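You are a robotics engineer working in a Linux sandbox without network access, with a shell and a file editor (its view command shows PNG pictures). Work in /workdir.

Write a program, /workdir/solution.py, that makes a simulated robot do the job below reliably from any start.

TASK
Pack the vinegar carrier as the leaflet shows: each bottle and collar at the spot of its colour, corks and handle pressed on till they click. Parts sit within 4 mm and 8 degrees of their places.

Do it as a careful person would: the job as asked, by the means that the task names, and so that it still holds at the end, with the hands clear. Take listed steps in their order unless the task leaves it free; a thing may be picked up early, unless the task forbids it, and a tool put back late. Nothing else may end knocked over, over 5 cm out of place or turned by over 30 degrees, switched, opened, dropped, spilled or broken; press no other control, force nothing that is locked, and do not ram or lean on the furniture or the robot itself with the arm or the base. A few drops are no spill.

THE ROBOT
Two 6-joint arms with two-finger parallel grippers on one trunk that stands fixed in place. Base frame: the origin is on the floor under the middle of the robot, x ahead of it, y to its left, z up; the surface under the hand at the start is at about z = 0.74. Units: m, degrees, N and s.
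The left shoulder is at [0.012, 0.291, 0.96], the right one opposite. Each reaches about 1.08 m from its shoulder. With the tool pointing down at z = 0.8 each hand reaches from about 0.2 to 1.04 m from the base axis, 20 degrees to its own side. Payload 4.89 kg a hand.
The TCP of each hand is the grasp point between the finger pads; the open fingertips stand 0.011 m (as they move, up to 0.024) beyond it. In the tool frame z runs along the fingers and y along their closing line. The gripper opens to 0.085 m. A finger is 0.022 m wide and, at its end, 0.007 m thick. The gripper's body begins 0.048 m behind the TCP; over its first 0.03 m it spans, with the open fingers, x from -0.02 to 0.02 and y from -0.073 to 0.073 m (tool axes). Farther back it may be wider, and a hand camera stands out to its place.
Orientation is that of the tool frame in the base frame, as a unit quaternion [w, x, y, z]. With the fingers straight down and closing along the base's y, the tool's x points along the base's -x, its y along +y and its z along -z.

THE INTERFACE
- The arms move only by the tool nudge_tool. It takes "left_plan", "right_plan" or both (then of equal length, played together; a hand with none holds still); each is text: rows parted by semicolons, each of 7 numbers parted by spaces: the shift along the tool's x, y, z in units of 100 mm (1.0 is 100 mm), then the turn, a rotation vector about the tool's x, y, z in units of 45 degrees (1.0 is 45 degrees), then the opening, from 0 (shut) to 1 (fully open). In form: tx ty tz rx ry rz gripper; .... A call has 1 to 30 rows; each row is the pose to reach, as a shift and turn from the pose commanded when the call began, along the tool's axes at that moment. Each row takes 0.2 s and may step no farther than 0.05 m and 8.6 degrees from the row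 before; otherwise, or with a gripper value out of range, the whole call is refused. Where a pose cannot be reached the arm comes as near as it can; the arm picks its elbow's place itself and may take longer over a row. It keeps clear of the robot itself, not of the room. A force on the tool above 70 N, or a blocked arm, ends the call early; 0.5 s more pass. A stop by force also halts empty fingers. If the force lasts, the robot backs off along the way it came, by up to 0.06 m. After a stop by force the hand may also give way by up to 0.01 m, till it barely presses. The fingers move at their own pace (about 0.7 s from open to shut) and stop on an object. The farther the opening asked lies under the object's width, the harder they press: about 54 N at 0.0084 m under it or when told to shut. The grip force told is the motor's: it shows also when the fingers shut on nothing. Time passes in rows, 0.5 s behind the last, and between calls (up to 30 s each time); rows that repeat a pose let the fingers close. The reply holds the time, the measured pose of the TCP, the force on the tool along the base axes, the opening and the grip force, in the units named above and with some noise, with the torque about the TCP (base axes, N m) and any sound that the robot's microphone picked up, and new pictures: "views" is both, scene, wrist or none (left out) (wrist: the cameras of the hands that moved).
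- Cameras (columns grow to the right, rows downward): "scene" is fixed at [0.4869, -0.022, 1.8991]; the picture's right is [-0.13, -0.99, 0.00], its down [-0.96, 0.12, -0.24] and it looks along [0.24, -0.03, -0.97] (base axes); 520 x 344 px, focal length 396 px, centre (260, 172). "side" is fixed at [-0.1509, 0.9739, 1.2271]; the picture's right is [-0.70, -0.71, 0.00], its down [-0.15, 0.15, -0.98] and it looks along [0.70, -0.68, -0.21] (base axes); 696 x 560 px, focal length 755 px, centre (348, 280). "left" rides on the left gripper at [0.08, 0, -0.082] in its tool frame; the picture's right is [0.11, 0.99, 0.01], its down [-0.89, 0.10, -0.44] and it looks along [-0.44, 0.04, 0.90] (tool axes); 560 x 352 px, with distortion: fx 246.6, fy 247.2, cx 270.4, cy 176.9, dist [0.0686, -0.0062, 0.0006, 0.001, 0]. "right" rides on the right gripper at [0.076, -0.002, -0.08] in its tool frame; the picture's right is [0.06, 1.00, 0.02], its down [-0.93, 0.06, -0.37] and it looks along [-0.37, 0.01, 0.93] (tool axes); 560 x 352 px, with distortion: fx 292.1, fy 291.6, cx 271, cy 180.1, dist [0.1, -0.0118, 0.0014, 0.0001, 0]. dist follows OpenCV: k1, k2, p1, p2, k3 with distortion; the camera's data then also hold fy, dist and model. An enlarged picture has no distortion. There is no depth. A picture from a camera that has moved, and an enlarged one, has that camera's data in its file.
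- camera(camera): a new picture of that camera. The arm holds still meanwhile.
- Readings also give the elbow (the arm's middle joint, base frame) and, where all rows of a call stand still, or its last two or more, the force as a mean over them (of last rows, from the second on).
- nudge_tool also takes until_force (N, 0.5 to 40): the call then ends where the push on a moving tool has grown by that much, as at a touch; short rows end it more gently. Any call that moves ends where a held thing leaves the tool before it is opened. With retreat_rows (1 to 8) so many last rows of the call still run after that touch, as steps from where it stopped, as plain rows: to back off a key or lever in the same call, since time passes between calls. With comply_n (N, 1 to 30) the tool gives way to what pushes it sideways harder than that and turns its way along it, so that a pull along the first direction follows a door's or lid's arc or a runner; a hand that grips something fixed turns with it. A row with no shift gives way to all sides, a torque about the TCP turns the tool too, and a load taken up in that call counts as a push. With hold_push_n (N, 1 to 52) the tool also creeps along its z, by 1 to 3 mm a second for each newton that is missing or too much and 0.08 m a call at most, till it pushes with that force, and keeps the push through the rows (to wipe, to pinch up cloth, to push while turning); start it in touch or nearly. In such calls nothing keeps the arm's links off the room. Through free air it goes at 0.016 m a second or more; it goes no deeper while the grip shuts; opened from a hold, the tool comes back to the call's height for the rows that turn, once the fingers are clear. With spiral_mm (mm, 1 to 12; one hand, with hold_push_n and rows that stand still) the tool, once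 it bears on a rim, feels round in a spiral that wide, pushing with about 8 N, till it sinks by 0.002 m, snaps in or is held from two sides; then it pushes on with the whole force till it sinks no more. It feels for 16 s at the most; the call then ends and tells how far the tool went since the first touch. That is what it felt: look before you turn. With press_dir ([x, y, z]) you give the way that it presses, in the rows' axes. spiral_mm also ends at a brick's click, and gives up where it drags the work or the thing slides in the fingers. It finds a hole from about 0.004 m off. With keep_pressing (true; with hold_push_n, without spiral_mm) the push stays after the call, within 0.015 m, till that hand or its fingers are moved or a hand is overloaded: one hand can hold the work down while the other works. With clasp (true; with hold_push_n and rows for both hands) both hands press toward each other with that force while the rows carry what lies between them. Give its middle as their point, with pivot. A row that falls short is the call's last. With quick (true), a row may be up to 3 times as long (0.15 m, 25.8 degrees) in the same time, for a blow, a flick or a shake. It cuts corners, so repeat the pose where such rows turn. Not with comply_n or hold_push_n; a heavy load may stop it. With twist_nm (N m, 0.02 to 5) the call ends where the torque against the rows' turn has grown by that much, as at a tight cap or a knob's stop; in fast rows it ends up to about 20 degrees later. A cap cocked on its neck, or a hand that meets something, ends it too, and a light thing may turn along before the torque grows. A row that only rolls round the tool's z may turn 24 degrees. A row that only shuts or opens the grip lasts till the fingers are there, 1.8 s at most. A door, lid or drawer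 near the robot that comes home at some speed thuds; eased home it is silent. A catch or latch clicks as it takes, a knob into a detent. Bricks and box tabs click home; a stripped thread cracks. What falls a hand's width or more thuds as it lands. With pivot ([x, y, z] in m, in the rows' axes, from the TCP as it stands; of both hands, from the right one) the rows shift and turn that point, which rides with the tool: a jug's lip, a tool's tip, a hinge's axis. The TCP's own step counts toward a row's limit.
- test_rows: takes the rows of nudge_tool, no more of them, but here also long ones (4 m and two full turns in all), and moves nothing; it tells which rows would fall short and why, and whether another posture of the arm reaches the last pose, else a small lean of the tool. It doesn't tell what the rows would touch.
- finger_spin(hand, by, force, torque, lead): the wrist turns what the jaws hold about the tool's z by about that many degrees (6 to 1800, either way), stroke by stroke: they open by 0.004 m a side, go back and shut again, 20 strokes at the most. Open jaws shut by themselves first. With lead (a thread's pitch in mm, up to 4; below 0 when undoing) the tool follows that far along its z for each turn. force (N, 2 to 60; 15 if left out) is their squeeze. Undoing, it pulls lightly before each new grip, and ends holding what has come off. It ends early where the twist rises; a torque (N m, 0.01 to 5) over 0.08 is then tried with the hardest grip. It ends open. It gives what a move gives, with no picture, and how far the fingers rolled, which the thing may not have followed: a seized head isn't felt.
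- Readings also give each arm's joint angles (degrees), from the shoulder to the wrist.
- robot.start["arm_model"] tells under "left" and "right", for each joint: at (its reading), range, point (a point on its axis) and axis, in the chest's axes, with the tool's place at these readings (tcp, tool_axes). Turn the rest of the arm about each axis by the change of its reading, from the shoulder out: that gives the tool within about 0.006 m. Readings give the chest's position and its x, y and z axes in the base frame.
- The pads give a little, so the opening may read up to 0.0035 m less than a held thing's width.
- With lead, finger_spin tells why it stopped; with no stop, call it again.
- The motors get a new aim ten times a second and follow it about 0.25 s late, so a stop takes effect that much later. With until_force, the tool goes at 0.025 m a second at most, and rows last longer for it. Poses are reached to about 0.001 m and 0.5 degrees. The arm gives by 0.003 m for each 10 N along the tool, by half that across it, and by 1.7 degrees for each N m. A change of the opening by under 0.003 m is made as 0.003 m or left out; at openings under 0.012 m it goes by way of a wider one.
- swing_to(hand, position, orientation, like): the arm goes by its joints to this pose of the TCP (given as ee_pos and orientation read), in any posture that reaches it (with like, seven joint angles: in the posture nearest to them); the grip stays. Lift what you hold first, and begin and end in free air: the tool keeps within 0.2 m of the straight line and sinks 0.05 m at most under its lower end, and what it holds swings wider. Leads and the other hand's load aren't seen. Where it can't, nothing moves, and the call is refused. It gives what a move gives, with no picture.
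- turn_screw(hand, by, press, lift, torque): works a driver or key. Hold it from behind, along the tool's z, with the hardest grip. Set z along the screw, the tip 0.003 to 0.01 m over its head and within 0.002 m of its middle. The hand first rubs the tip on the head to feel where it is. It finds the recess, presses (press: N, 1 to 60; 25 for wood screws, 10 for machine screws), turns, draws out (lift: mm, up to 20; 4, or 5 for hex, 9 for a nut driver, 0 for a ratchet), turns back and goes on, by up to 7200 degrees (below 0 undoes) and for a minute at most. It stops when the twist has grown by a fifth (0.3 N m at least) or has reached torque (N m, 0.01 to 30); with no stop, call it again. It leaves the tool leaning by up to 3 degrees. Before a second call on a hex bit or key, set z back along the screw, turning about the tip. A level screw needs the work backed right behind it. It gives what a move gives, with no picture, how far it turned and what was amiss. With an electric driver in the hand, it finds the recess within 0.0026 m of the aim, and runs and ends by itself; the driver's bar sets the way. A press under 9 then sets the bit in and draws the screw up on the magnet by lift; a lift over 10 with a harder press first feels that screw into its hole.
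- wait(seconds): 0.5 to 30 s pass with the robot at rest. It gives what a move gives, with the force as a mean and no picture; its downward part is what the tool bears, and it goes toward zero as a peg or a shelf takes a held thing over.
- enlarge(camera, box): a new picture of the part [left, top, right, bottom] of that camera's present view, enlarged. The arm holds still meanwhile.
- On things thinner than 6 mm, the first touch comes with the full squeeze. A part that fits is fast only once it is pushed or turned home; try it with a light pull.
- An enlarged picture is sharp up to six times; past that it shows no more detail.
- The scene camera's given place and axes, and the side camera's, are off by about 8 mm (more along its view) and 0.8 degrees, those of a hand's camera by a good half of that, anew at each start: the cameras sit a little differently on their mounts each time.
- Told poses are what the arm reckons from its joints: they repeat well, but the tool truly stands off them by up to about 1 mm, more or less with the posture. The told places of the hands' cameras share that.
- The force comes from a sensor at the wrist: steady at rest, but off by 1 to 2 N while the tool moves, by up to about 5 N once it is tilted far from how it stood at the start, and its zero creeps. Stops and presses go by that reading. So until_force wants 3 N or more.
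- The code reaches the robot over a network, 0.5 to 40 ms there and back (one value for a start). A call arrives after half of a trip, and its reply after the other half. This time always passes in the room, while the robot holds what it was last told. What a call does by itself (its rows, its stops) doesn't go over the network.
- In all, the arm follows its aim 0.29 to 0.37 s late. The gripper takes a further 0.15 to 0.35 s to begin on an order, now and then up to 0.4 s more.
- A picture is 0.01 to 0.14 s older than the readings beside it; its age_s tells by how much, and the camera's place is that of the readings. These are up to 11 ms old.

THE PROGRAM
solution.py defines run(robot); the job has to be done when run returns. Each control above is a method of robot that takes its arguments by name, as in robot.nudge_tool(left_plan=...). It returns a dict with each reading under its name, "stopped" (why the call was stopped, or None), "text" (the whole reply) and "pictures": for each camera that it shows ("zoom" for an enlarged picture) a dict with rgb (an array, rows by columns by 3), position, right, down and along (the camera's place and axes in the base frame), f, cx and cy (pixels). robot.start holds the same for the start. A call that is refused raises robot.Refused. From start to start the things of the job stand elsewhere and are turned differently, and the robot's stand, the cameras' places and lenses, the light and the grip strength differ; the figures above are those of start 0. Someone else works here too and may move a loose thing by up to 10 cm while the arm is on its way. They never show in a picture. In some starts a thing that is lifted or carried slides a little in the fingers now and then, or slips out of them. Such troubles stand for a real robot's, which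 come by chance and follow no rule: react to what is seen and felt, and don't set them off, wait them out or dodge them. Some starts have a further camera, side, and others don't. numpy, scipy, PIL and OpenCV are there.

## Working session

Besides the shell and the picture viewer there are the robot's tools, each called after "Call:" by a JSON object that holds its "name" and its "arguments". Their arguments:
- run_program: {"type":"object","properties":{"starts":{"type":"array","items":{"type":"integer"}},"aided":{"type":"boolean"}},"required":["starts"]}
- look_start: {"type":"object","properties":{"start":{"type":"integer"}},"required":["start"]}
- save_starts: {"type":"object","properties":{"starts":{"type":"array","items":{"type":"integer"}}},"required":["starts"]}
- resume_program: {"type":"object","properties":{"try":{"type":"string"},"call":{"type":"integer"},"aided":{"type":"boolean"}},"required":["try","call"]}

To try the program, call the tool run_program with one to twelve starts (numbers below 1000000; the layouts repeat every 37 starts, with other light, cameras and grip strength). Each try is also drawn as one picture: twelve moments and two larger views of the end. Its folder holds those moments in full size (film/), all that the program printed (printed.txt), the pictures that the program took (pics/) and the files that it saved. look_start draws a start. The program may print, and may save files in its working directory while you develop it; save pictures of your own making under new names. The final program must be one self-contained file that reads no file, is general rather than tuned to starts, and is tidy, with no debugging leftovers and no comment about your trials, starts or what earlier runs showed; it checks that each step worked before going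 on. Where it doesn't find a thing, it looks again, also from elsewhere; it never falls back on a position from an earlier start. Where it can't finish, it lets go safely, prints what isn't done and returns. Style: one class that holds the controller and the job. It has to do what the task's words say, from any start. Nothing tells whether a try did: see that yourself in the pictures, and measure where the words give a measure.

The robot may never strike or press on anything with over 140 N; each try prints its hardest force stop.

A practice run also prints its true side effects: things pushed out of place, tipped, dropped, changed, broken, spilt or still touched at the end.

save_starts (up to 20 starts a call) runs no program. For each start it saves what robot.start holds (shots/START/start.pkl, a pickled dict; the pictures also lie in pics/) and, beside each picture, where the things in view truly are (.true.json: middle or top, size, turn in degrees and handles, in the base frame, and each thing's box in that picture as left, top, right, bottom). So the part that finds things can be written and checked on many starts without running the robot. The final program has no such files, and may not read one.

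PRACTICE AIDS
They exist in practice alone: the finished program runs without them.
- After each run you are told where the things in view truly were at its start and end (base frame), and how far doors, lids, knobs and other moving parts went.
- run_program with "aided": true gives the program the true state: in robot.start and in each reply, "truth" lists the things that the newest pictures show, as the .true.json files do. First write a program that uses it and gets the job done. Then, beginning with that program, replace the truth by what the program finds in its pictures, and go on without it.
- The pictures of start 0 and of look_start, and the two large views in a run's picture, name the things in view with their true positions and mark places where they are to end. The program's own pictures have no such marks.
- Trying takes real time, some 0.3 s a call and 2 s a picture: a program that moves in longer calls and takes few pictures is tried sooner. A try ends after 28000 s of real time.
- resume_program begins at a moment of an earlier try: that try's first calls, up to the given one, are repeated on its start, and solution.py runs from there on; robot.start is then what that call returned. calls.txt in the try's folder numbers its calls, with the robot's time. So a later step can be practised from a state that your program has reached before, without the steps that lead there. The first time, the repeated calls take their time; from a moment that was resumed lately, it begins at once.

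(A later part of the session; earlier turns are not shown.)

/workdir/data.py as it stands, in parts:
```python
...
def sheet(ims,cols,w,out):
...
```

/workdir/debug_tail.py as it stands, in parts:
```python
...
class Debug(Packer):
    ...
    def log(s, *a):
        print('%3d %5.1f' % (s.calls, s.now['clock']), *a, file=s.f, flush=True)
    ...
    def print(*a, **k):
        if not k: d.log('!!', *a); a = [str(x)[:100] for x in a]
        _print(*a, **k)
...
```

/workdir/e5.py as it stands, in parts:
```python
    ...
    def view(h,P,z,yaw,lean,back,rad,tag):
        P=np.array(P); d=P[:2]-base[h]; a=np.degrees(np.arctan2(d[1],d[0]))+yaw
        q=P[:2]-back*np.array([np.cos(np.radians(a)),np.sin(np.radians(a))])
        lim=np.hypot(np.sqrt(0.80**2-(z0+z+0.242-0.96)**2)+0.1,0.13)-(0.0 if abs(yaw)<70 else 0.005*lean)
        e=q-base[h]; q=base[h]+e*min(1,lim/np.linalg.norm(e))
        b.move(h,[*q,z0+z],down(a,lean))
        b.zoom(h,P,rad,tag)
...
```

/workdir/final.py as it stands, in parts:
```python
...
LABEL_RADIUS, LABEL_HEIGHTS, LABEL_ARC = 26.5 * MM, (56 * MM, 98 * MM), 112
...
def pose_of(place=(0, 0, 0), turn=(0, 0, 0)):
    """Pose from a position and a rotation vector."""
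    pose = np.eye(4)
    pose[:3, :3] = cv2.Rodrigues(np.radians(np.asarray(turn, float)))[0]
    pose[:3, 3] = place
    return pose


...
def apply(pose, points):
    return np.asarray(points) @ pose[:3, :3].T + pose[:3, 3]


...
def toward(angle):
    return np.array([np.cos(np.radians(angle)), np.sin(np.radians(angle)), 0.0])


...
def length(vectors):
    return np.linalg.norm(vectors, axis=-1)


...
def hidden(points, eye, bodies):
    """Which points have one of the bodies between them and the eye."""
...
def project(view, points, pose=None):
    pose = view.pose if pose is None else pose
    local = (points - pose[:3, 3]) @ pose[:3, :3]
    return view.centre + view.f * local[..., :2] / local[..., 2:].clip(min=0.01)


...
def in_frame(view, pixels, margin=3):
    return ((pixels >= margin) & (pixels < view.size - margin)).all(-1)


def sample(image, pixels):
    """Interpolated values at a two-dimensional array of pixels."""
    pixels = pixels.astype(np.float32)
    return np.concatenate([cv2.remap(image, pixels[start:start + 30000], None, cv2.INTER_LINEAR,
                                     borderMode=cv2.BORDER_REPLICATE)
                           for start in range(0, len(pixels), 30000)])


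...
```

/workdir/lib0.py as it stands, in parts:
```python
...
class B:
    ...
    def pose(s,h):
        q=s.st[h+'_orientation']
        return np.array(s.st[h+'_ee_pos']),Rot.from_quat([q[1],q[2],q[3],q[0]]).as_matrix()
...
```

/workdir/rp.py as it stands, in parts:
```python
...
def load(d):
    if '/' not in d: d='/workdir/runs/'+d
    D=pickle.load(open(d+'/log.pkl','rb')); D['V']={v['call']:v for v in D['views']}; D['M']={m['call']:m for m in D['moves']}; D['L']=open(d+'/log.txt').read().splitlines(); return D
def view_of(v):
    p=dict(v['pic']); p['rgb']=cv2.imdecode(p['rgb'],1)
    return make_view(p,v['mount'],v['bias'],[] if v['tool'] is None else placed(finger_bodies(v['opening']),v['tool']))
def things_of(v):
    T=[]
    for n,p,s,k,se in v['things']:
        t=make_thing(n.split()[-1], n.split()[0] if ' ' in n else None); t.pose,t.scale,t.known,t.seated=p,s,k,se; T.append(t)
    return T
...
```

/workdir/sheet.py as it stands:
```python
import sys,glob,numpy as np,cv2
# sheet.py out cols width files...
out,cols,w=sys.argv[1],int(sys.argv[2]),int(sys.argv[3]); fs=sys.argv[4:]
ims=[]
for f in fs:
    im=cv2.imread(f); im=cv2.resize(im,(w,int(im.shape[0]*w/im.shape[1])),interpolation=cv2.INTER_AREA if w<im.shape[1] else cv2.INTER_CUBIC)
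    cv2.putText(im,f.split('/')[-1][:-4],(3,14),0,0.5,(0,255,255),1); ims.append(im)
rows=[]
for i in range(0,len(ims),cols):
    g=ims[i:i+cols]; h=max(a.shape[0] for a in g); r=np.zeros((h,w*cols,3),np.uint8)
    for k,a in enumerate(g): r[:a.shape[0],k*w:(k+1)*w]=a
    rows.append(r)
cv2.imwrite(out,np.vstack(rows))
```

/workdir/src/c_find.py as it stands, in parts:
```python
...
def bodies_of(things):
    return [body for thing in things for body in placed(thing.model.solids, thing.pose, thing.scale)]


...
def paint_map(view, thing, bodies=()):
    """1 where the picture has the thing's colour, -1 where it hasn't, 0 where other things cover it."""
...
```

```bash
cd /workdir && for r in 034_start104 043_start33 $(ls runs | grep -E "start(92|103|152)$" | tail -3); do echo $r; grep "measure.*\(green\|yellow\) bottle" runs/$r/log.txt | head -4 | cut -c1-140| tr -s ' '; done; python3 sheet.py v/s9.png 3 500 runs/034_start104/pics/004_scene.png runs/034_start104/m00*green_bottle.jpg runs/034_start104/m00*yellow_bottle.jpg
```

```text
034_start104
 8 7.4 measure scene green bottle True sup 0.70/0.62 sh 1.00 [721.9 276.4 740. ] d [-4. 2.1] err [120.9 35.4 2.5] tilt 0
 9 7.4 measure scene yellow bottle True sup 0.78/0.72 sh 1.00 [582. 228.4 740. ] d [-1.6 3.1] err [-158. -51.6 2.5] tilt 0
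 48 67.5 measure left green bottle False sup 0.17/0.07 sh 1.00 [555.5 230.6 731.5] d [ 7.5 23.1] err [-45.5 -10.4 -0. ] tilt 0
 49 67.5 measure left yellow bottle False sup 0.20/0.15 sh 1.00 [689.6 244.1 731.5] d [ 2.9 -4.2] err [-50.4 -35.9 -0. ] tilt 0
043_start33
 7 5.5 measure scene green bottle True sup 0.87/0.84 sh 1.00 [795.6 235.2 740. ] d [10.9 -2.2] err [-250.4 177.2 4.3] tilt 0
 8 5.5 measure scene yellow bottle False sup 0.26/0.11 sh 1.00 [ 752.9 -181.8 740. ] d [-1.5 3.2] err [ -46.1 -413.8 4.3] tilt 0
 9 5.5 measure scene yellow bottle False sup 0.23/0.07 sh 1.00 [ 750.5 -226. 740. ] d [-0.7 3.7] err [ -48.5 -458. 4.3] tilt 0
 19 5.5 measure scene yellow bottle True sup 0.78/0.76 sh 1.00 [1043.5 61.2 740. ] d [18.2 -5.8] err [ 244.5 -170.8 4.3] tilt 0
024_start92
 7 3.7 measure scene green bottle True sup 0.92/0.89 sh 1.00 [768. 215.1 740. ] d [7.3 4.7] err [-164. 22.1 1.7] tilt 0
 38 55.0 measure scene yellow bottle True sup 0.93/0.91 sh 1.00 [934.9 196.1 736.1] d [3.6 7.9] err [160.9 -22.9 -0.6] tilt 0
 42 59.5 measure left green bottle True sup 0.80/0.78 sh 1.00 [929.8 192. 736.1] d [-1.1 3.2] err [-2.2 -1. -0.6] tilt 0
 43 59.5 measure left yellow bottle True sup 0.93/0.91 sh 1.00 [773.4 218.6 736.1] d [-2.9 2.2] err [-0.6 -0.4 -0.6] tilt 0
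034_start103
 8 6.9 measure scene green bottle True sup 0.68/0.60 sh 1.00 [528.3 314.3 740. ] d [-7.5 1.4] err [-158.7 -295.7 10.6] tilt 0
 59 98.3 measure left yellow bottle True sup 0.79/0.68 sh 1.00 [686.6 611. 729.8] d [-0.1 -1.3] err [166.6 292. -0.8] tilt 0
 75 120.0 measure left yellow bottle True sup 0.89/0.86 sh 1.00 [520.9 319.5 729.8] d [ 1.7 -2.2] err [ 0.9 0.5 -0.8] tilt 0
 95 159.6 measure left yellow bottle True sup 0.85/0.81 sh 1.00 [520.6 319.6 729.8] d [-0.3 0. ] err [ 0.6 0.6 -0.7] tilt 0
038_start152
 7 5.2 measure scene green bottle True sup 0.84/0.82 sh 1.00 [637.6 445.6 740. ] d [-9.1 -2.5] err [-146.4 162.6 -4.3] tilt 0
 17 5.2 measure scene yellow bottle True sup 0.80/0.76 sh 1.00 [790.6 290.8 740. ] d [-6.1 -3.8] err [ 159.6 -145.2 -4.3] tilt 0
 41 58.4 measure left green bottle True sup 0.85/0.82 sh 1.00 [783.1 282.6 743.3] d [-3.2 2.2] err [-0.9 -0.4 -0.4] tilt 0
 62 99.9 measure left green bottle True sup 0.87/0.84 sh 1.00 [783.7 283.6 743.3] d [0.5 0.9] err [-0.3 0.6 -0.3] tilt 0[ WARN:0@0.012] global loadsave.cpp:275 findDecoder imread_('runs/034_start104/pics/004_scene.png'): can't open/read file: check file path/integrity
Traceback (most recent call last):
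  File "/workdir/sheet.py", line 6, in <module>
    im=cv2.imread(f); im=cv2.resize(im,(w,int(im.shape[0]*w/im.shape[1])),interpolation=cv2.INTER_AREA if w<im.shape[1] else cv2.INTER_CUBIC)
                                              ^^^^^^^^
AttributeError: 'NoneType' object has no attribute 'shape'
```

```bash
cd /workdir && cat > w29.py <<'E'
from rp import *
import os,collections
seen={}
for d in sorted(glob.glob('runs/*_start*')):
    n=int(d.split('start')[1])
    if os.path.exists(d+'/log.pkl') and int(d[5:8])>=15: seen[n]=d
def warm(view,t,pose,bodies):
    pts=apply(pose,t.model.skin*t.scale); px=project(view,pts)[None]
    p=sample(paint_map(view,t,bodies),px)[0]; c=sample(view.rgb,px)[0].astype(float)+1; r,g,_=p.clip(min=.01)@c
    ok=in_frame(view,px[0])&~hidden(pts,view.pose[:3,3],[*view.blinds,*bodies])
    return r/g, np.median((c[:,0]/c[:,1])[ok]) if ok.sum()>2 else np.nan
R={}
for n,d in sorted(seen.items()):
    D=load(d); R[n]=[]
    for l in D['L']:
        m=re.match(r'\s*(\d+)\s+\S+ measure (\w+) (green|yellow) bottle True.*?sh \S+ \[(.*?)\]',l)
        if not m or int(m[1]) not in D['V']: continue
        v=D['V'][int(m[1])]; p=np.array(m[4].split(),float)/1000; T=things_of(v)
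        if p[2]>v['table']+.004: continue
        t=[t for t in T if t.name==m[3]+' bottle'][0]
        X=[x for x in v['truth'] if x['name'][:4] in('tarr','hone') and length((p-x['centre'])[:2])<.04]
        if X: R[n].append((X[0]['name'][:4],m[2],int(m[1]),*warm(view_of(v),t,pose_of(p),bodies_of([o for o in T if o is not t and o.known]))))
pickle.dump(R,open('/tmp/warm.pkl','wb'))
for k in (3,4):
    for first in (1,99):
        W=[]
        for n,r in R.items():
            h=[x[k] for x in r if x[0]=='hone' and x[k]==x[k]][:first]; g=[x[k] for x in r if x[0]=='tarr' and x[k]==x[k]][:first]
            if h and g: W.append((round(float(min(h)/max(g)),2),n))
        print(k,first,len(W),sorted(W)[:6])
    for name in ('hone','tarr'): print(name,np.nanpercentile([x[k] for r in R.values() for x in r if x[0]==name],(0,1,5,50,95,99,100)))
print([(x[:3],round(x[3],2),round(x[4],2)) for x in R[104]])
E
timeout 570 python3 w29.py | sed 's/np.float64//g'
```

```text
3 1 125 [(1.03, 104), (1.11, 102), (1.3, 124), (1.4, 44), (1.41, 133), (1.42, 73)]
3 99 125 [(0.86, 102), (0.98, 134), (0.98, 136), (1.03, 104), (1.03, 133), (1.05, 105)]
hone [1.   1.04 1.13 1.54 1.72 1.8  1.94]
tarr [0.83 0.86 0.9  1.01 1.11 1.14 1.27]
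4 1 125 [(1.0, 104), (1.01, 102), (1.09, 67), (1.12, 10), (1.12, 129), (1.12, 132)]
4 99 125 [(0.95, 136), (1.0, 104), (1.0, 133), (1.0, 134), (1.01, 102), (1.01, 132)]
hone [1.   1.   1.02 1.48 1.67 1.73 1.8 ]
tarr [0.83 0.86 0.89 0.99 1.09 1.11 1.14]
[(('hone', 'scene', 8), (1.05), (1.0)), (('tarr', 'scene', 9), (1.01), (1.0)), (('tarr', 'left', 52), (0.92), (0.92)), (('hone', 'left', 53), (1.37), (1.18)), (('tarr', 'left', 83), (0.93), (0.91)), (('tarr', 'left', 89), (0.94), (0.92)), (('tarr', 'left', 93), (0.94), (0.91)), (('tarr', 'left', 99), (0.92), (0.89)), (('hone', 'left', 122), (1.39), (1.39)), (('hone', 'left', 126), (1.41), (1.39)), (('hone', 'left', 133), (1.41), (1.41))]
```

```bash
cd /workdir && python3 - <<'E'
from rp import *
R=pickle.load(open('/tmp/warm.pkl','rb')); F=[]
for n in (104,102,136):
    d=sorted(glob.glob(f'runs/*_start{n}'))[-1]; D=load(d)
    X=[[x for x in R[n] if x[0]==k][0] for k in ('hone','tarr')]+[min([x for x in R[n] if x[0]=='hone' and x[1]!='scene'],key=lambda x:x[3]),max([x for x in R[n] if x[0]=='tarr' and x[1]!='scene'],key=lambda x:x[3])]
    for x in X:
        f='/tmp/%d_%s_%s_%.2f.png'%(n,x[0],x[1],x[3]); cv2.imwrite(f,view_of(D['V'][x[2]]).rgb[...,::-1]); F.append(f)
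import os; os.system('python3 sheet.py v/s9.png 4 360 '+' '.join(F))
E
```

```text
(no output)
```

View /workdir/v/s9.png

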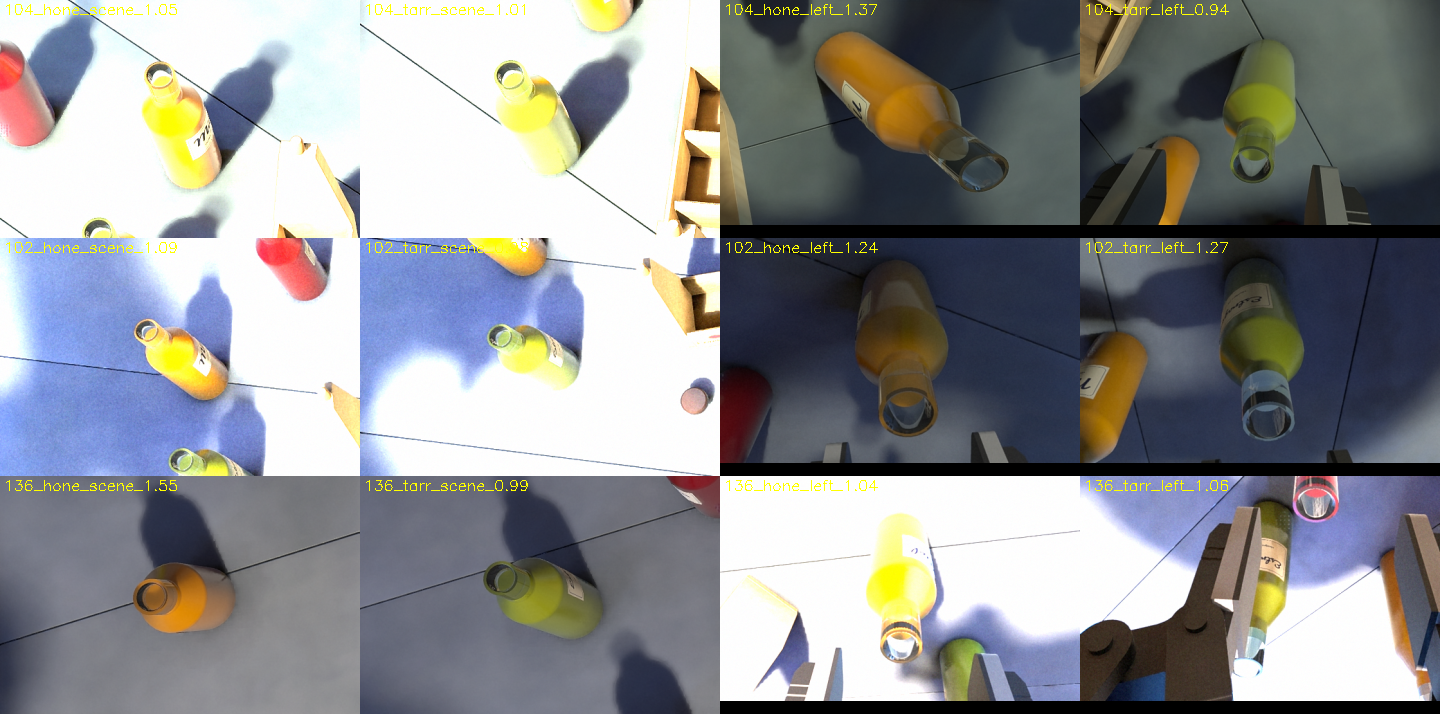

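Call:
{"name": "run_program", "arguments": {"starts": [37000,74001,111002,148003,185004,222005,259006,296007,333008,370009,407010,444011], "aided": true}}

```text
start 37000: the program ran to its end; ended at 669 s after 491 calls; force stops 0; side effects: none; picture: runs/044_start37000/film.png
truly, at the start (base frame, m): bottle carrier middle [0.762, 0.083, 0.854], turned 50.0 degrees; raspberry vinegar bottle middle [1.022, 0.445, 0.829], turned -74.0 degrees; red neck collar middle [0.805, -0.19, 0.748], turned -112.0 degrees; tarragon vinegar bottle middle [0.851, 0.377, 0.829], turned 68.0 degrees; green neck collar middle [0.853, -0.05, 0.748], turned 139.0 degrees; honey vinegar bottle middle [1.052, 0.336, 0.829], turned -119.0 degrees; yellow neck collar middle [0.695, -0.288, 0.748], turned -61.0 degrees; cork stopper middle [0.739, -0.052, 0.754], turned 53.0 degrees; cork stopper middle [0.811, -0.369, 0.754], turned 8.0 degrees; cork stopper middle [0.647, -0.024, 0.754], turned 75.0 degrees; oak handle middle [0.911, -0.124, 0.748], turned 78.0 degrees
truly, at the end (base frame, m): bottle carrier middle [0.612, 0.129, 0.854], turned 50.0 degrees; raspberry vinegar bottle middle [0.57, 0.08, 0.837], turned 48.0 degrees; red neck collar middle [0.57, 0.08, 0.895], turned -57.0 degrees; tarragon vinegar bottle middle [0.612, 0.13, 0.837], turned 51.0 degrees; green neck collar middle [0.612, 0.13, 0.895], turned 174.0 degrees; honey vinegar bottle middle [0.653, 0.178, 0.837], turned 49.0 degrees; yellow neck collar middle [0.653, 0.178, 0.895], turned -10.0 degrees; cork stopper middle [0.653, 0.178, 0.924], turned 153.0 degrees; cork stopper middle [0.612, 0.13, 0.924], turned 63.0 degrees; cork stopper middle [0.57, 0.08, 0.924],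 turned 100.0 degrees; oak handle middle [0.612, 0.129, 0.96], turned 50.0 degrees
Setback: stopped in row 5 (left hand): the held thing left the tool; the commanded pose is now the m
The carrier is packed.
off 1.1/-2 1.0/1 0.3/-1 1.2 1.0 0.3 1.2 1.0 0.4 0.7
calls 491 clock 669.0 cpu 56 carrier bottle bottle

start 74001: the program ran to its end; ended at 564 s after 410 calls; force stops 0; side effects: none; picture: runs/044_start74001/film.png
truly, at the start (base frame, m): bottle carrier middle [0.79, 0.048, 0.855], turned -78.0 degrees; raspberry vinegar bottle middle [0.931, 0.261, 0.831], turned 73.0 degrees; red neck collar middle [0.804, -0.129, 0.754], turned -116.0 degrees; tarragon vinegar bottle middle [0.755, 0.22, 0.831], turned -89.0 degrees; green neck collar middle [0.765, -0.436, 0.754], turned -1.0 degrees; honey vinegar bottle middle [0.888, 0.053, 0.831], turned 17.0 degrees; yellow neck collar middle [0.82, -0.192, 0.754], turned -146.0 degrees; cork stopper middle [0.985, -0.01, 0.76], turned 114.0 degrees; cork stopper middle [0.708, 0.137, 0.76], turned 177.0 degrees; cork stopper middle [0.717, -0.135, 0.76], turned -126.0 degrees; oak handle middle [0.917, -0.18, 0.754], turned -81.0 degrees
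truly, at the end (base frame, m): bottle carrier middle [0.61, 0.034, 0.855], turned -78.0 degrees; raspberry vinegar bottle middle [0.598, 0.096, 0.838], turned -78.0 degrees; red neck collar middle [0.598, 0.096, 0.893], turned -31.0 degrees; tarragon vinegar bottle middle [0.612, 0.034, 0.838], turned -79.0 degrees; green neck collar middle [0.611, 0.035, 0.893], turned 111.0 degrees; honey vinegar bottle middle [0.622, -0.025, 0.838], turned -78.0 degrees; yellow neck collar middle [0.622, -0.025, 0.893], turned -51.0 degrees; cork stopper middle [0.612, 0.034, 0.921], turned -159.0 degrees; cork stopper middle [0.598, 0.096, 0.921], turned 124.0 degrees; cork stopper middle [0.622, -0.025, 0.921], turned -4.0 degrees; oak handle middle [0.61, 0.034, 0.955], turned 102.0 degrees
The carrier is packed.
off 2.8/0 2.2/-1 1.0/0 2.7 1.6 T3 0.8 2.6 2.0 0.5 0.2
calls 410 clock 563.7 cpu 43 carrier bottle

start 111002: the program ran to its end; ended at 529 s after 403 calls; force stops 0; side effects: none; picture: runs/044_start111002/film.png
truly, at the start (base frame, m): bottle carrier middle [0.689, 0.092, 0.856], turned -99.0 degrees; raspberry vinegar bottle middle [0.592, 0.341, 0.832], turned -102.0 degrees; red neck collar middle [0.625, -0.306, 0.755], turned 7.0 degrees; tarragon vinegar bottle middle [0.737, 0.269, 0.832], turned 120.0 degrees; green neck collar middle [0.62, -0.241, 0.755], turned -23.0 degrees; honey vinegar bottle middle [0.521, 0.17, 0.832], turned -89.0 degrees; yellow neck collar middle [0.704, -0.108, 0.755], turned -82.0 degrees; cork stopper middle [0.459, -0.32, 0.761], turned -7.0 degrees; cork stopper middle [0.612, -0.38, 0.761], turned -146.0 degrees; cork stopper middle [0.67, -0.229, 0.761], turned 143.0 degrees; oak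 handle middle [0.767, -0.213, 0.755], turned -87.0 degrees
truly, at the end (base frame, m): bottle carrier middle [0.674, 0.078, 0.856], turned -99.0 degrees; raspberry vinegar bottle middle [0.685, 0.138, 0.839], turned -98.0 degrees; red neck collar middle [0.685, 0.138, 0.894], turned 146.0 degrees; tarragon vinegar bottle middle [0.674, 0.077, 0.839], turned -99.0 degrees; green neck collar middle [0.674, 0.077, 0.894], turned 62.0 degrees; honey vinegar bottle middle [0.665, 0.018, 0.839], turned -101.0 degrees; yellow neck collar middle [0.665, 0.018, 0.894], turned 15.0 degrees; cork stopper middle [0.685, 0.138, 0.922], turned 79.0 degrees; cork stopper middle [0.665, 0.018, 0.922], turned -56.0 degrees; cork stopper middle [0.674, 0.077, 0.922], turned -141.0 degrees; oak handle middle [0.674, 0.078, 0.956], turned -99.0 degrees
The carrier is packed.
off 1.5/1 1.3/0 1.1/-2 1.5 1.3 1.1 1.3 1.0 0.8 0.1
calls 403 clock 528.5 cpu 37 carrier

start 148003: the program ran to its end; ended at 560 s after 413 calls; force stops 0; side effects: none; picture: runs/044_start148003/film.png
truly, at the start (base frame, m): bottle carrier middle [0.57, 0.102, 0.861], turned 22.0 degrees; raspberry vinegar bottle middle [0.617, 0.21, 0.835], turned 108.0 degrees; red neck collar middle [0.721, -0.181, 0.753], turned 23.0 degrees; tarragon vinegar bottle middle [0.692, 0.456, 0.835], turned -41.0 degrees; green neck collar middle [0.728, -0.106, 0.753], turned 10.0 degrees; honey vinegar bottle middle [0.774, 0.161, 0.835], turned -32.0 degrees; yellow neck collar middle [0.616, -0.34, 0.753], turned -177.0 degrees; cork stopper middle [0.672, -0.094, 0.759], turned -129.0 degrees; cork stopper middle [0.522, -0.218, 0.759], turned -178.0 degrees; cork stopper middle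 [0.677, -0.022, 0.759], turned 160.0 degrees; oak handle middle [0.817, -0.123, 0.753], turned -107.0 degrees
truly, at the end (base frame, m): bottle carrier middle [0.571, 0.102, 0.861], turned 22.0 degrees; raspberry vinegar bottle middle [0.51, 0.077, 0.844], turned 24.0 degrees; red neck collar middle [0.51, 0.077, 0.903], turned 35.0 degrees; tarragon vinegar bottle middle [0.571, 0.101, 0.844], turned 22.0 degrees; green neck collar middle [0.571, 0.101, 0.903], turned 19.0 degrees; honey vinegar bottle middle [0.631, 0.127, 0.844], turned 23.0 degrees; yellow neck collar middle [0.632, 0.128, 0.903], turned -149.0 degrees; cork stopper middle [0.631, 0.127, 0.933], turned -124.0 degrees; cork stopper middle [0.51, 0.077, 0.933], turned -165.0 degrees; cork stopper middle [0.571, 0.101, 0.933], turned -179.0 degrees; oak handle middle [0.571, 0.102, 0.97], turned 22.0 degrees
Setback: stopped in row 9 (right hand): the held thing left the tool; the commanded pose is now the 
The carrier is packed.
off 0.6/2 1.1/0 0.8/1 0.4 1.0 1.0 T3 0.7 1.2 0.8 1.1
calls 413 clock 560.3 cpu 47

start 185004: the program ran to its end; ended at 531 s after 387 calls; force stops 0; side effects: none; picture: runs/044_start185004/film.png
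truly, at the start (base frame, m): bottle carrier middle [0.696, 0.085, 0.851], turned -74.0 degrees; raspberry vinegar bottle middle [0.804, 0.423, 0.827], turned 34.0 degrees; red neck collar middle [0.691, -0.23, 0.751], turned 141.0 degrees; tarragon vinegar bottle middle [0.784, 0.283, 0.827], turned -24.0 degrees; green neck collar middle [0.851, 0.045, 0.751], turned -60.0 degrees; honey vinegar bottle middle [0.631, 0.436, 0.827], turned 46.0 degrees; yellow neck collar middle [0.807, -0.278, 0.751], turned -145.0 degrees; cork stopper middle [0.783, -0.177, 0.757], turned 78.0 degrees; cork stopper middle [0.924, 0.171, 0.757], turned -24.0 degrees; cork stopper middle [0.613, 0.061, 0.757], turned 139.0 degrees; oak handle middle [0.885, -0.119, 0.751], turned -78.0 degrees
truly, at the end (base frame, m): bottle carrier middle [0.696, 0.085, 0.851], turned -74.0 degrees; raspberry vinegar bottle middle [0.68, 0.144, 0.835], turned -75.0 degrees; red neck collar middle [0.68, 0.144, 0.889], turned 151.0 degrees; tarragon vinegar bottle middle [0.696, 0.085, 0.835], turned -75.0 degrees; green neck collar middle [0.697, 0.085, 0.889], turned -118.0 degrees; honey vinegar bottle middle [0.712, 0.027, 0.835], turned -75.0 degrees; yellow neck collar middle [0.713, 0.027, 0.889], turned -14.0 degrees; cork stopper middle [0.712, 0.027, 0.916], turned 174.0 degrees; cork stopper middle [0.696, 0.085, 0.916], turned -88.0 degrees; cork stopper middle [0.68, 0.144, 0.916], turned 84.0 degrees; oak handle middle [0.696, 0.085, 0.95], turned 106.0 degrees
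Setback: the yellow collar has moved
The carrier is packed.
off 1.3/-1 0.0/-1 0.5/-1 1.3 1.0 0.6 T3 1.4 0.5 0.7 0.1
calls 387 clock 530.7 cpu 38

start 222005: the program ran to its end; ended at 590 s after 431 calls; force stops 0; side effects: none; picture: runs/044_start222005/film.png
truly, at the start (base frame, m): bottle carrier middle [0.637, 0.209, 0.858], turned 12.0 degrees; raspberry vinegar bottle middle [0.572, 0.372, 0.834], turned -172.0 degrees; red neck collar middle [0.64, 0.01, 0.758], turned -125.0 degrees; tarragon vinegar bottle middle [0.714, 0.431, 0.834], turned -15.0 degrees; green neck collar middle [0.697, -0.268, 0.758], turned 90.0 degrees; honey vinegar bottle middle [0.78, 0.304, 0.834], turned -180.0 degrees; yellow neck collar middle [0.625, -0.109, 0.758], turned -56.0 degrees; cork stopper middle [0.464, 0.009, 0.763], turned -29.0 degrees; cork stopper middle [0.544, 0.047, 0.763], turned -12.0 degrees; cork stopper middle [0.458, -0.17, 0.763], turned 115.0 degrees; oak handle middle [0.693, -0.047, 0.758], turned -83.0 degrees
truly, at the end (base frame, m): bottle carrier middle [0.592, 0.165, 0.858], turned 0.0 degrees; raspberry vinegar bottle middle [0.532, 0.166, 0.842], turned 0.0 degrees; red neck collar middle [0.532, 0.166, 0.896], turned -132.0 degrees; tarragon vinegar bottle middle [0.592, 0.165, 0.842], turned 0.0 degrees; green neck collar middle [0.592, 0.165, 0.896], turned 89.0 degrees; honey vinegar bottle middle [0.653, 0.164, 0.842], turned -1.0 degrees; yellow neck collar middle [0.653, 0.164, 0.896], turned -72.0 degrees; cork stopper middle [0.592, 0.165, 0.924], turned 2.0 degrees; cork stopper middle [0.532, 0.166, 0.924], turned -42.0 degrees; cork stopper middle [0.653, 0.164, 0.924], turned 101.0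 degrees; oak handle middle [0.592, 0.165, 0.958], turned 180.0 degrees
The carrier is packed.
off 1.4/0 0.1/0 1.4/-1 1.6 0.6 1.5 1.4 0.0 1.4 0.3
calls 431 clock 590.3 cpu 43 carrier bottle

start 259006: the program ran to its end; ended at 560 s after 398 calls; force stops 0; side effects: none; picture: runs/044_start259006/film.png
truly, at the start (base frame, m): bottle carrier middle [0.693, 0.07, 0.85], turned -88.0 degrees; raspberry vinegar bottle middle [0.777, 0.372, 0.824], turned -45.0 degrees; red neck collar middle [0.554, -0.078, 0.742], turned 128.0 degrees; tarragon vinegar bottle middle [0.724, 0.279, 0.824], turned -119.0 degrees; green neck collar middle [0.837, -0.18, 0.742], turned -94.0 degrees; honey vinegar bottle middle [0.537, 0.276, 0.824], turned 148.0 degrees; yellow neck collar middle [0.779, -0.117, 0.742], turned 177.0 degrees; cork stopper middle [0.596, 0.094, 0.749], turned 178.0 degrees; cork stopper middle [0.772, -0.187, 0.749], turned -2.0 degrees; cork stopper middle [0.644, -0.32, 0.749], turned -113.0 degrees; oak handle middle [0.812, 0.101, 0.742], turned 89.0 degrees
truly, at the end (base frame, m): bottle carrier middle [0.693, 0.07, 0.85], turned -88.0 degrees; raspberry vinegar bottle middle [0.691, 0.135, 0.833], turned -88.0 degrees; red neck collar middle [0.691, 0.135, 0.891], turned -161.0 degrees; tarragon vinegar bottle middle [0.693, 0.07, 0.833], turned -88.0 degrees; green neck collar middle [0.693, 0.07, 0.891], turned -13.0 degrees; honey vinegar bottle middle [0.697, 0.005, 0.833], turned -87.0 degrees; yellow neck collar middle [0.697, 0.005, 0.891], turned -125.0 degrees; cork stopper middle [0.697, 0.005, 0.921], turned 66.0 degrees; cork stopper middle [0.693, 0.07, 0.921], turned 80.0 degrees; cork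 stopper middle [0.691, 0.135, 0.921], turned -17.0 degrees; oak handle middle [0.693, 0.07, 0.958], turned 92.0 degrees
Setback: stopped in row 5 (left hand): the held thing left the tool; the commanded pose is now the m
The carrier is packed.
off 0.3/0 0.3/0 1.9/1 0.4 0.4 1.9 0.3 0.3 1.9 1.1
calls 398 clock 559.9 cpu 46

start 296007: the program ran to its end; ended at 613 s after 440 calls; force stops 0; side effects: none; picture: runs/044_start296007/film.png
truly, at the start (base frame, m): bottle carrier middle [0.769, 0.103, 0.854], turned 79.0 degrees; raspberry vinegar bottle middle [0.871, 0.168, 0.828], turned -94.0 degrees; red neck collar middle [0.775, -0.176, 0.745], turned -134.0 degrees; tarragon vinegar bottle middle [0.584, 0.178, 0.828], turned 22.0 degrees; green neck collar middle [0.791, -0.325, 0.745], turned -54.0 degrees; honey vinegar bottle middle [0.664, 0.28, 0.828], turned -116.0 degrees; yellow neck collar middle [0.804, -0.064, 0.745], turned 62.0 degrees; cork stopper middle [0.676, -0.34, 0.752], turned -129.0 degrees; cork stopper middle [0.696, -0.269, 0.752], turned -11.0 degrees; cork stopper middle [0.662, -0.036, 0.752], turned -171.0 degrees; oak handle middle [0.854, -0.211, 0.745], turned -75.0 degrees
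truly, at the end (base frame, m): bottle carrier middle [0.56, -0.033, 0.854], turned 79.0 degrees; raspberry vinegar bottle middle [0.546, -0.098, 0.837], turned 78.0 degrees; red neck collar middle [0.546, -0.098, 0.896], turned -68.0 degrees; tarragon vinegar bottle middle [0.56, -0.033, 0.837], turned 78.0 degrees; green neck collar middle [0.56, -0.033, 0.896], turned 32.0 degrees; honey vinegar bottle middle [0.572, 0.032, 0.837], turned 86.0 degrees; yellow neck collar middle [0.572, 0.032, 0.896], turned -165.0 degrees; cork stopper middle [0.546, -0.098, 0.926], turned -4.0 degrees; cork stopper middle [0.56, -0.033, 0.926], turned 68.0 degrees; cork stopper middle [0.572, 0.032, 0.926], turned -147.0 degrees; oak handle middle [0.56, -0.033, 0.964], turned 79.0 degrees
The carrier is packed.
off 1.7/-1 0.6/-1 0.8/7 1.6 0.0 0.5 1.6 0.2 0.5 1.5
calls 440 clock 613.5 cpu 47 carrier

start 333008: the program ran to its end; ended at 618 s after 444 calls; force stops 0; side effects: none; picture: runs/044_start333008/film.png
truly, at the start (base frame, m): bottle carrier middle [0.737, 0.171, 0.851], turned -99.0 degrees; raspberry vinegar bottle middle [0.745, 0.436, 0.825], turned 63.0 degrees; red neck collar middle [0.793, -0.139, 0.742], turned 138.0 degrees; tarragon vinegar bottle middle [0.628, 0.319, 0.825], turned -168.0 degrees; green neck collar middle [0.83, 0.013, 0.742], turned 98.0 degrees; honey vinegar bottle middle [0.927, 0.29, 0.825], turned -68.0 degrees; yellow neck collar middle [0.762, -0.064, 0.742], turned 167.0 degrees; cork stopper middle [0.651, 0.181, 0.748], turned -73.0 degrees; cork stopper middle [0.623, 0.09, 0.748], turned -13.0 degrees; cork stopper middle [0.827, 0.239, 0.748], turned -12.0 degrees; oak handle middle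 [0.909, 0.059, 0.742], turned -77.0 degrees
truly, at the end (base frame, m): bottle carrier middle [0.543, 0.156, 0.851], turned -88.0 degrees; raspberry vinegar bottle middle [0.542, 0.222, 0.834], turned -87.0 degrees; red neck collar middle [0.542, 0.223, 0.893], turned -140.0 degrees; tarragon vinegar bottle middle [0.543, 0.156, 0.834], turned -88.0 degrees; green neck collar middle [0.543, 0.156, 0.893], turned 29.0 degrees; honey vinegar bottle middle [0.547, 0.09, 0.834], turned -86.0 degrees; yellow neck collar middle [0.547, 0.09, 0.893], turned -112.0 degrees; cork stopper middle [0.542, 0.222, 0.924], turned -45.0 degrees; cork stopper middle [0.543, 0.156, 0.924], turned 79.0 degrees; cork stopper middle [0.547, 0.09, 0.924], turned -95.0 degrees; oak handle middle [0.543, 0.156, 0.961], turned -88.0 degrees
Setback: stopped in row 5 (left hand): the held thing left the tool; the commanded pose is now the m
The carrier is packed.
off 2.0/1 0.7/0 1.3/2 2.0 0.3 1.2 2.0 0.8 1.4 0.9
calls 444 clock 618.2 cpu 54 carrier

start 370009: the program ran to its end; ended at 625 s after 463 calls; force stops 0; side effects: none; picture: runs/044_start370009/film.png
truly, at the start (base frame, m): bottle carrier middle [0.88, 0.01, 0.842], turned -118.0 degrees; raspberry vinegar bottle middle [0.993, 0.149, 0.819], turned -11.0 degrees; red neck collar middle [0.697, -0.343, 0.743], turned -79.0 degrees; tarragon vinegar bottle middle [0.752, 0.169, 0.819], turned 145.0 degrees; green neck collar middle [0.802, -0.287, 0.743], turned -45.0 degrees; honey vinegar bottle middle [0.854, 0.275, 0.819], turned 22.0 degrees; yellow neck collar middle [0.821, -0.169, 0.743], turned -176.0 degrees; cork stopper middle [0.76, -0.07, 0.749], turned 147.0 degrees;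 cork stopper middle [0.661, 0.096, 0.749], turned 21.0 degrees; cork stopper middle [0.601, -0.101, 0.749], turned 5.0 degrees; oak handle middle [0.916, -0.329, 0.743], turned -59.0 degrees
truly, at the end (base frame, m): bottle carrier middle [0.715, -0.006, 0.842], turned -130.0 degrees; raspberry vinegar bottle middle [0.754, 0.04, 0.826], turned -132.0 degrees; red neck collar middle [0.754, 0.04, 0.88], turned -49.0 degrees; tarragon vinegar bottle middle [0.715, -0.005, 0.826], turned -129.0 degrees; green neck collar middle [0.715, -0.005, 0.88], turned 3.0 degrees; honey vinegar bottle middle [0.677, -0.052, 0.826], turned -135.0 degrees; yellow neck collar middle [0.678, -0.052, 0.88], turned -137.0 degrees; cork stopper middle [0.754, 0.04, 0.908], turned 72.0 degrees; cork stopper middle [0.677, -0.052, 0.908], turned 85.0 degrees; cork stopper middle [0.715, -0.005, 0.908], turned 148.0 degrees; oak handle middle [0.715, -0.006, 0.942], turned 50.0 degrees
The carrier is packed.
off 0.5/-2 1.0/1 1.0/-5 0.5 1.0 1.9 T3 1.0 1.3 1.3 1.5
calls 463 clock 625.2 cpu 48 carrier bottle

start 407010: the program ran to its end; ended at 668 s after 521 calls; force stops 0; side effects: none; picture: runs/044_start407010/film.png
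truly, at the start (base frame, m): bottle carrier middle [0.84, 0.03, 0.838], turned -40.0 degrees; raspberry vinegar bottle middle [0.952, 0.281, 0.814], turned 157.0 degrees; red neck collar middle [0.903, -0.095, 0.739], turned -110.0 degrees; tarragon vinegar bottle middle [0.899, 0.393, 0.814], turned 84.0 degrees; green neck collar middle [0.865, -0.253, 0.739], turned 69.0 degrees; honey vinegar bottle middle [0.744, 0.255, 0.814], turned -7.0 degrees; yellow neck collar middle [0.742, -0.176, 0.739], turned -107.0 degrees; cork stopper middle [0.928, -0.178, 0.745], turned 78.0 degrees; cork stopper middle [0.856, -0.155, 0.745], turned -34.0 degrees; cork stopper middle [0.934, -0.253, 0.745], turned 180.0 degrees; oak handle middle [0.986, -0.134, 0.739], turned -95.0 degrees
truly, at the end (base frame, m): bottle carrier middle [0.721, 0.061, 0.838], turned -39.0 degrees; raspberry vinegar bottle middle [0.675, 0.098, 0.822], turned -41.0 degrees; red neck collar middle [0.675, 0.098, 0.876], turned -165.0 degrees; tarragon vinegar bottle middle [0.722, 0.062, 0.822], turned -38.0 degrees; green neck collar middle [0.722, 0.062, 0.876], turned 33.0 degrees; honey vinegar bottle middle [0.768, 0.023, 0.822], turned -40.0 degrees; yellow neck collar middle [0.768, 0.023, 0.876], turned -149.0 degrees; cork stopper middle [0.675, 0.098, 0.903], turned 34.0 degrees; cork stopper middle [0.722, 0.062, 0.903], turned -84.0 degrees; cork stopper middle [0.768, 0.023, 0.903], turned 130.0 degrees; oak handle middle [0.721, 0.061, 0.937], turned 141.0 degrees
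Setback: the fingers missed the handle
The carrier is packed.
off 0.8/-2 1.4/1 0.6/-1 0.9 1.4 0.6 0.9 1.4 0.6 0.6
calls 521 clock 668.4 cpu 46 carrier handle

start 444011: the program ran to its end; ended at 528 s after 411 calls; force stops 0; side effects: none; picture: runs/044_start444011/film.png
truly, at the start (base frame, m): bottle carrier middle [0.888, 0.035, 0.84], turned -23.0 degrees; raspberry vinegar bottle middle [0.891, 0.444, 0.817], turned -41.0 degrees; red neck collar middle [0.843, -0.169, 0.743], turned 130.0 degrees; tarragon vinegar bottle middle [0.858, 0.305, 0.817], turned 114.0 degrees; green neck collar middle [0.807, -0.301, 0.743], turned -159.0 degrees; honey vinegar bottle middle [0.715, 0.246, 0.817], turned 119.0 degrees; yellow neck collar middle [0.841, -0.088, 0.743], turned -54.0 degrees; cork stopper middle [0.971, -0.303, 0.749], turned -30.0 degrees; cork stopper middle [0.7, 0.064, 0.749], turned 63.0 degrees; cork stopper middle [0.66, -0.128, 0.749], turned -126.0 degrees; oak handle middle [0.926, -0.179, 0.743], turned 82.0 degrees
truly, at the end (base frame, m): bottle carrier middle [0.633, -0.009, 0.84], turned -23.0 degrees; raspberry vinegar bottle middle [0.579, 0.014, 0.824], turned -23.0 degrees; red neck collar middle [0.579, 0.014, 0.877], turned 98.0 degrees; tarragon vinegar bottle middle [0.632, -0.009, 0.824], turned -24.0 degrees; green neck collar middle [0.633, -0.009, 0.877], turned 178.0 degrees; honey vinegar bottle middle [0.686, -0.031, 0.824], turned -24.0 degrees; yellow neck collar middle [0.687, -0.031, 0.877], turned -91.0 degrees; cork stopper middle [0.686, -0.031, 0.904], turned -52.0 degrees; cork stopper middle [0.579, 0.014, 0.904], turned 115.0 degrees; cork stopper middle [0.632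, -0.009, 0.904], turned -175.0 degrees; oak handle middle [0.633, -0.009, 0.937], turned -23.0 degrees
The carrier is packed.
off 0.6/0 1.1/-1 1.2/-1 0.4 0.2 T3 0.7 0.5 1.1 1.2 0.8
calls 411 clock 527.9 cpu 37 carrier
```

```bash
cd /workdir && for r in 044_start296007 044_start370009; do echo $r; grep "yellow bottle" runs/$r/log.txt | grep "label\|twist\|took" | cut -c1-110 | tr -s ' '; done; python3 - <<'E'
from rp import *
for r in ('044_start296007','044_start370009'):
    D=load(r); o=[]; last=None
    for v in D['views']:
        y=[x['yaw'] for x in v['truth'] if x['name'][:4]=='hone']
        if y and y[0]!=last: last=y[0]; o.append('%d:%g'%(v['call'],last))
    print(*o)
E
```

```text
044_start296007
110 168.3 label yellow bottle True 2
117 178.3 took yellow bottle sup 0.88/0.85 sh 0.96 [-0. -0.2 87.3] d [ 0.1 -0.4 -0.1] raw [0. 0. 0.] -0.0 err
135 209.2 label yellow bottle False 
139 210.7 label yellow bottle False 
144 220.0 label yellow bottle True -6
148 221.7 label yellow bottle False 
148 221.7 == twist yellow bottle -8.4 true -2.3 off 0.9
155 233.6 took yellow bottle sup 0.81/0.65 sh 0.20 [ 1.2 0.5 87.3] d [ 1. 0.9 -0. ] raw [0. 0. 0.] -0.0 err
165 247.3 label yellow bottle False 
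169 248.9 label yellow bottle False 
174 258.2 label yellow bottle False 
178 259.9 label yellow bottle False 
178 259.9 == twist yellow bottle 0.0 true 6.6 off 0.4
044_start370009
134 199.0 label yellow bottle False 
138 201.8 label yellow bottle True 1
145 210.9 took yellow bottle sup 0.89/0.84 sh 0.95 [ 0.2 -0.4 80.5] d [-0.1 -0.7 -0.1] raw [0. 0. 0.] 0.0 err 
162 236.3 label yellow bottle True 2
166 238.0 label yellow bottle True 1
170 240.6 label yellow bottle True -5
174 242.3 label yellow bottle False 
174 242.3 == twist yellow bottle -3.3 true -4.7 off 0.8
3:-116 121:77 163:86
3:22 149:-135
```

```bash
cd /workdir && python3 - <<'E'
from rp import *
F=[]
for r,C in (('044_start296007',(135,139,144,148)),('044_start370009',(162,166,170,174))):
    D=load(r)
    for c in C:
        v=D['V'][c]; w=view_of(v); t=[t for t in things_of(v) if t.name=='yellow bottle'][0]
        y=[x['yaw'] for x in v['truth'] if x['name'][:4]=='hone']
        im=(w.rgb[...,::-1]*1.3).clip(0,255).astype(np.uint8).copy()
        if y:
            for s in (-1,1):
                for z in (.05,.104):
                    p=project(w,t.pose[:3,3]+t.scale*(LABEL_RADIUS*toward(y[0]-90+s*56)+(0,0,z))); cv2.circle(im,(int(p[0]),int(p[1])),2,(255,0,255),-1)
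        f='/tmp/%s_%d.png'%(r[-6:],c); cv2.imwrite(f,im); F.append(f)
import os; os.system('python3 sheet.py v/s9.png 4 480 '+' '.join(F))
E
ls lab*.py; sed -n 1,30p lab3.py
```

```text
lab.py
lab2.py
lab3.py
lab_data.py
from rp import *
src=open('src/c_find.py').read(); src=src[src.index('def label_bearing'):]
src=src.replace("    if score < 0.46:","    DBG.update(locals())\n    if score < 0.3:"); DBG={}; exec(src)
S=pickle.load(open('/tmp/lab.pkl','rb'))
out=[];ims=[]
for n,w,t,b,y in S:
    a=label_bearing(w,t,b)
    if a is not None:
        at,side=DBG['at'],DBG['side']; rgb=sample(w.rgb,DBG['pixels']); pale=rgb.min(2).astype(float)
        ins=np.median(pale[9:-9,at+side*np.arange(3,18)]); outs=np.median(pale[9:-9,at-side*np.arange(4,14)]); ab=np.median(pale[[0,1,-2,-1]][:,at+side*np.arange(3,18)])
        e=round(wrapped(a-y)); out.append((round(DBG['score'],2),e,round((ins+5)/(outs+5),2),round((ins+5)/(ab+5),2)))
        if abs(e)>3:
            im=cv2.resize((rgb[::-1]*1.3).clip(0,255).astype(np.uint8),None,fx=3,fy=3); im[:10,at*3]=(0,255,255); cv2.putText(im,str(out[-1]),(2,150),0,.45,(255,255,255)); ims.append(im)
out.sort()
print([tuple(map(float,o)) for o in out if abs(o[1])>3]); g=np.array([o for o in out if abs(o[1])<=3]); print(len(g),np.sort(g[:,0])[:20],np.sort(g[:,2])[:20],np.sort(g[:,3])[:20])
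while len(ims)%3: ims.append(0*ims[0])
cv2.imwrite('v/a.jpg',np.vstack([np.hstack(ims[i:i+3]) for i in range(0,len(ims),3)])[...,::-1])
```

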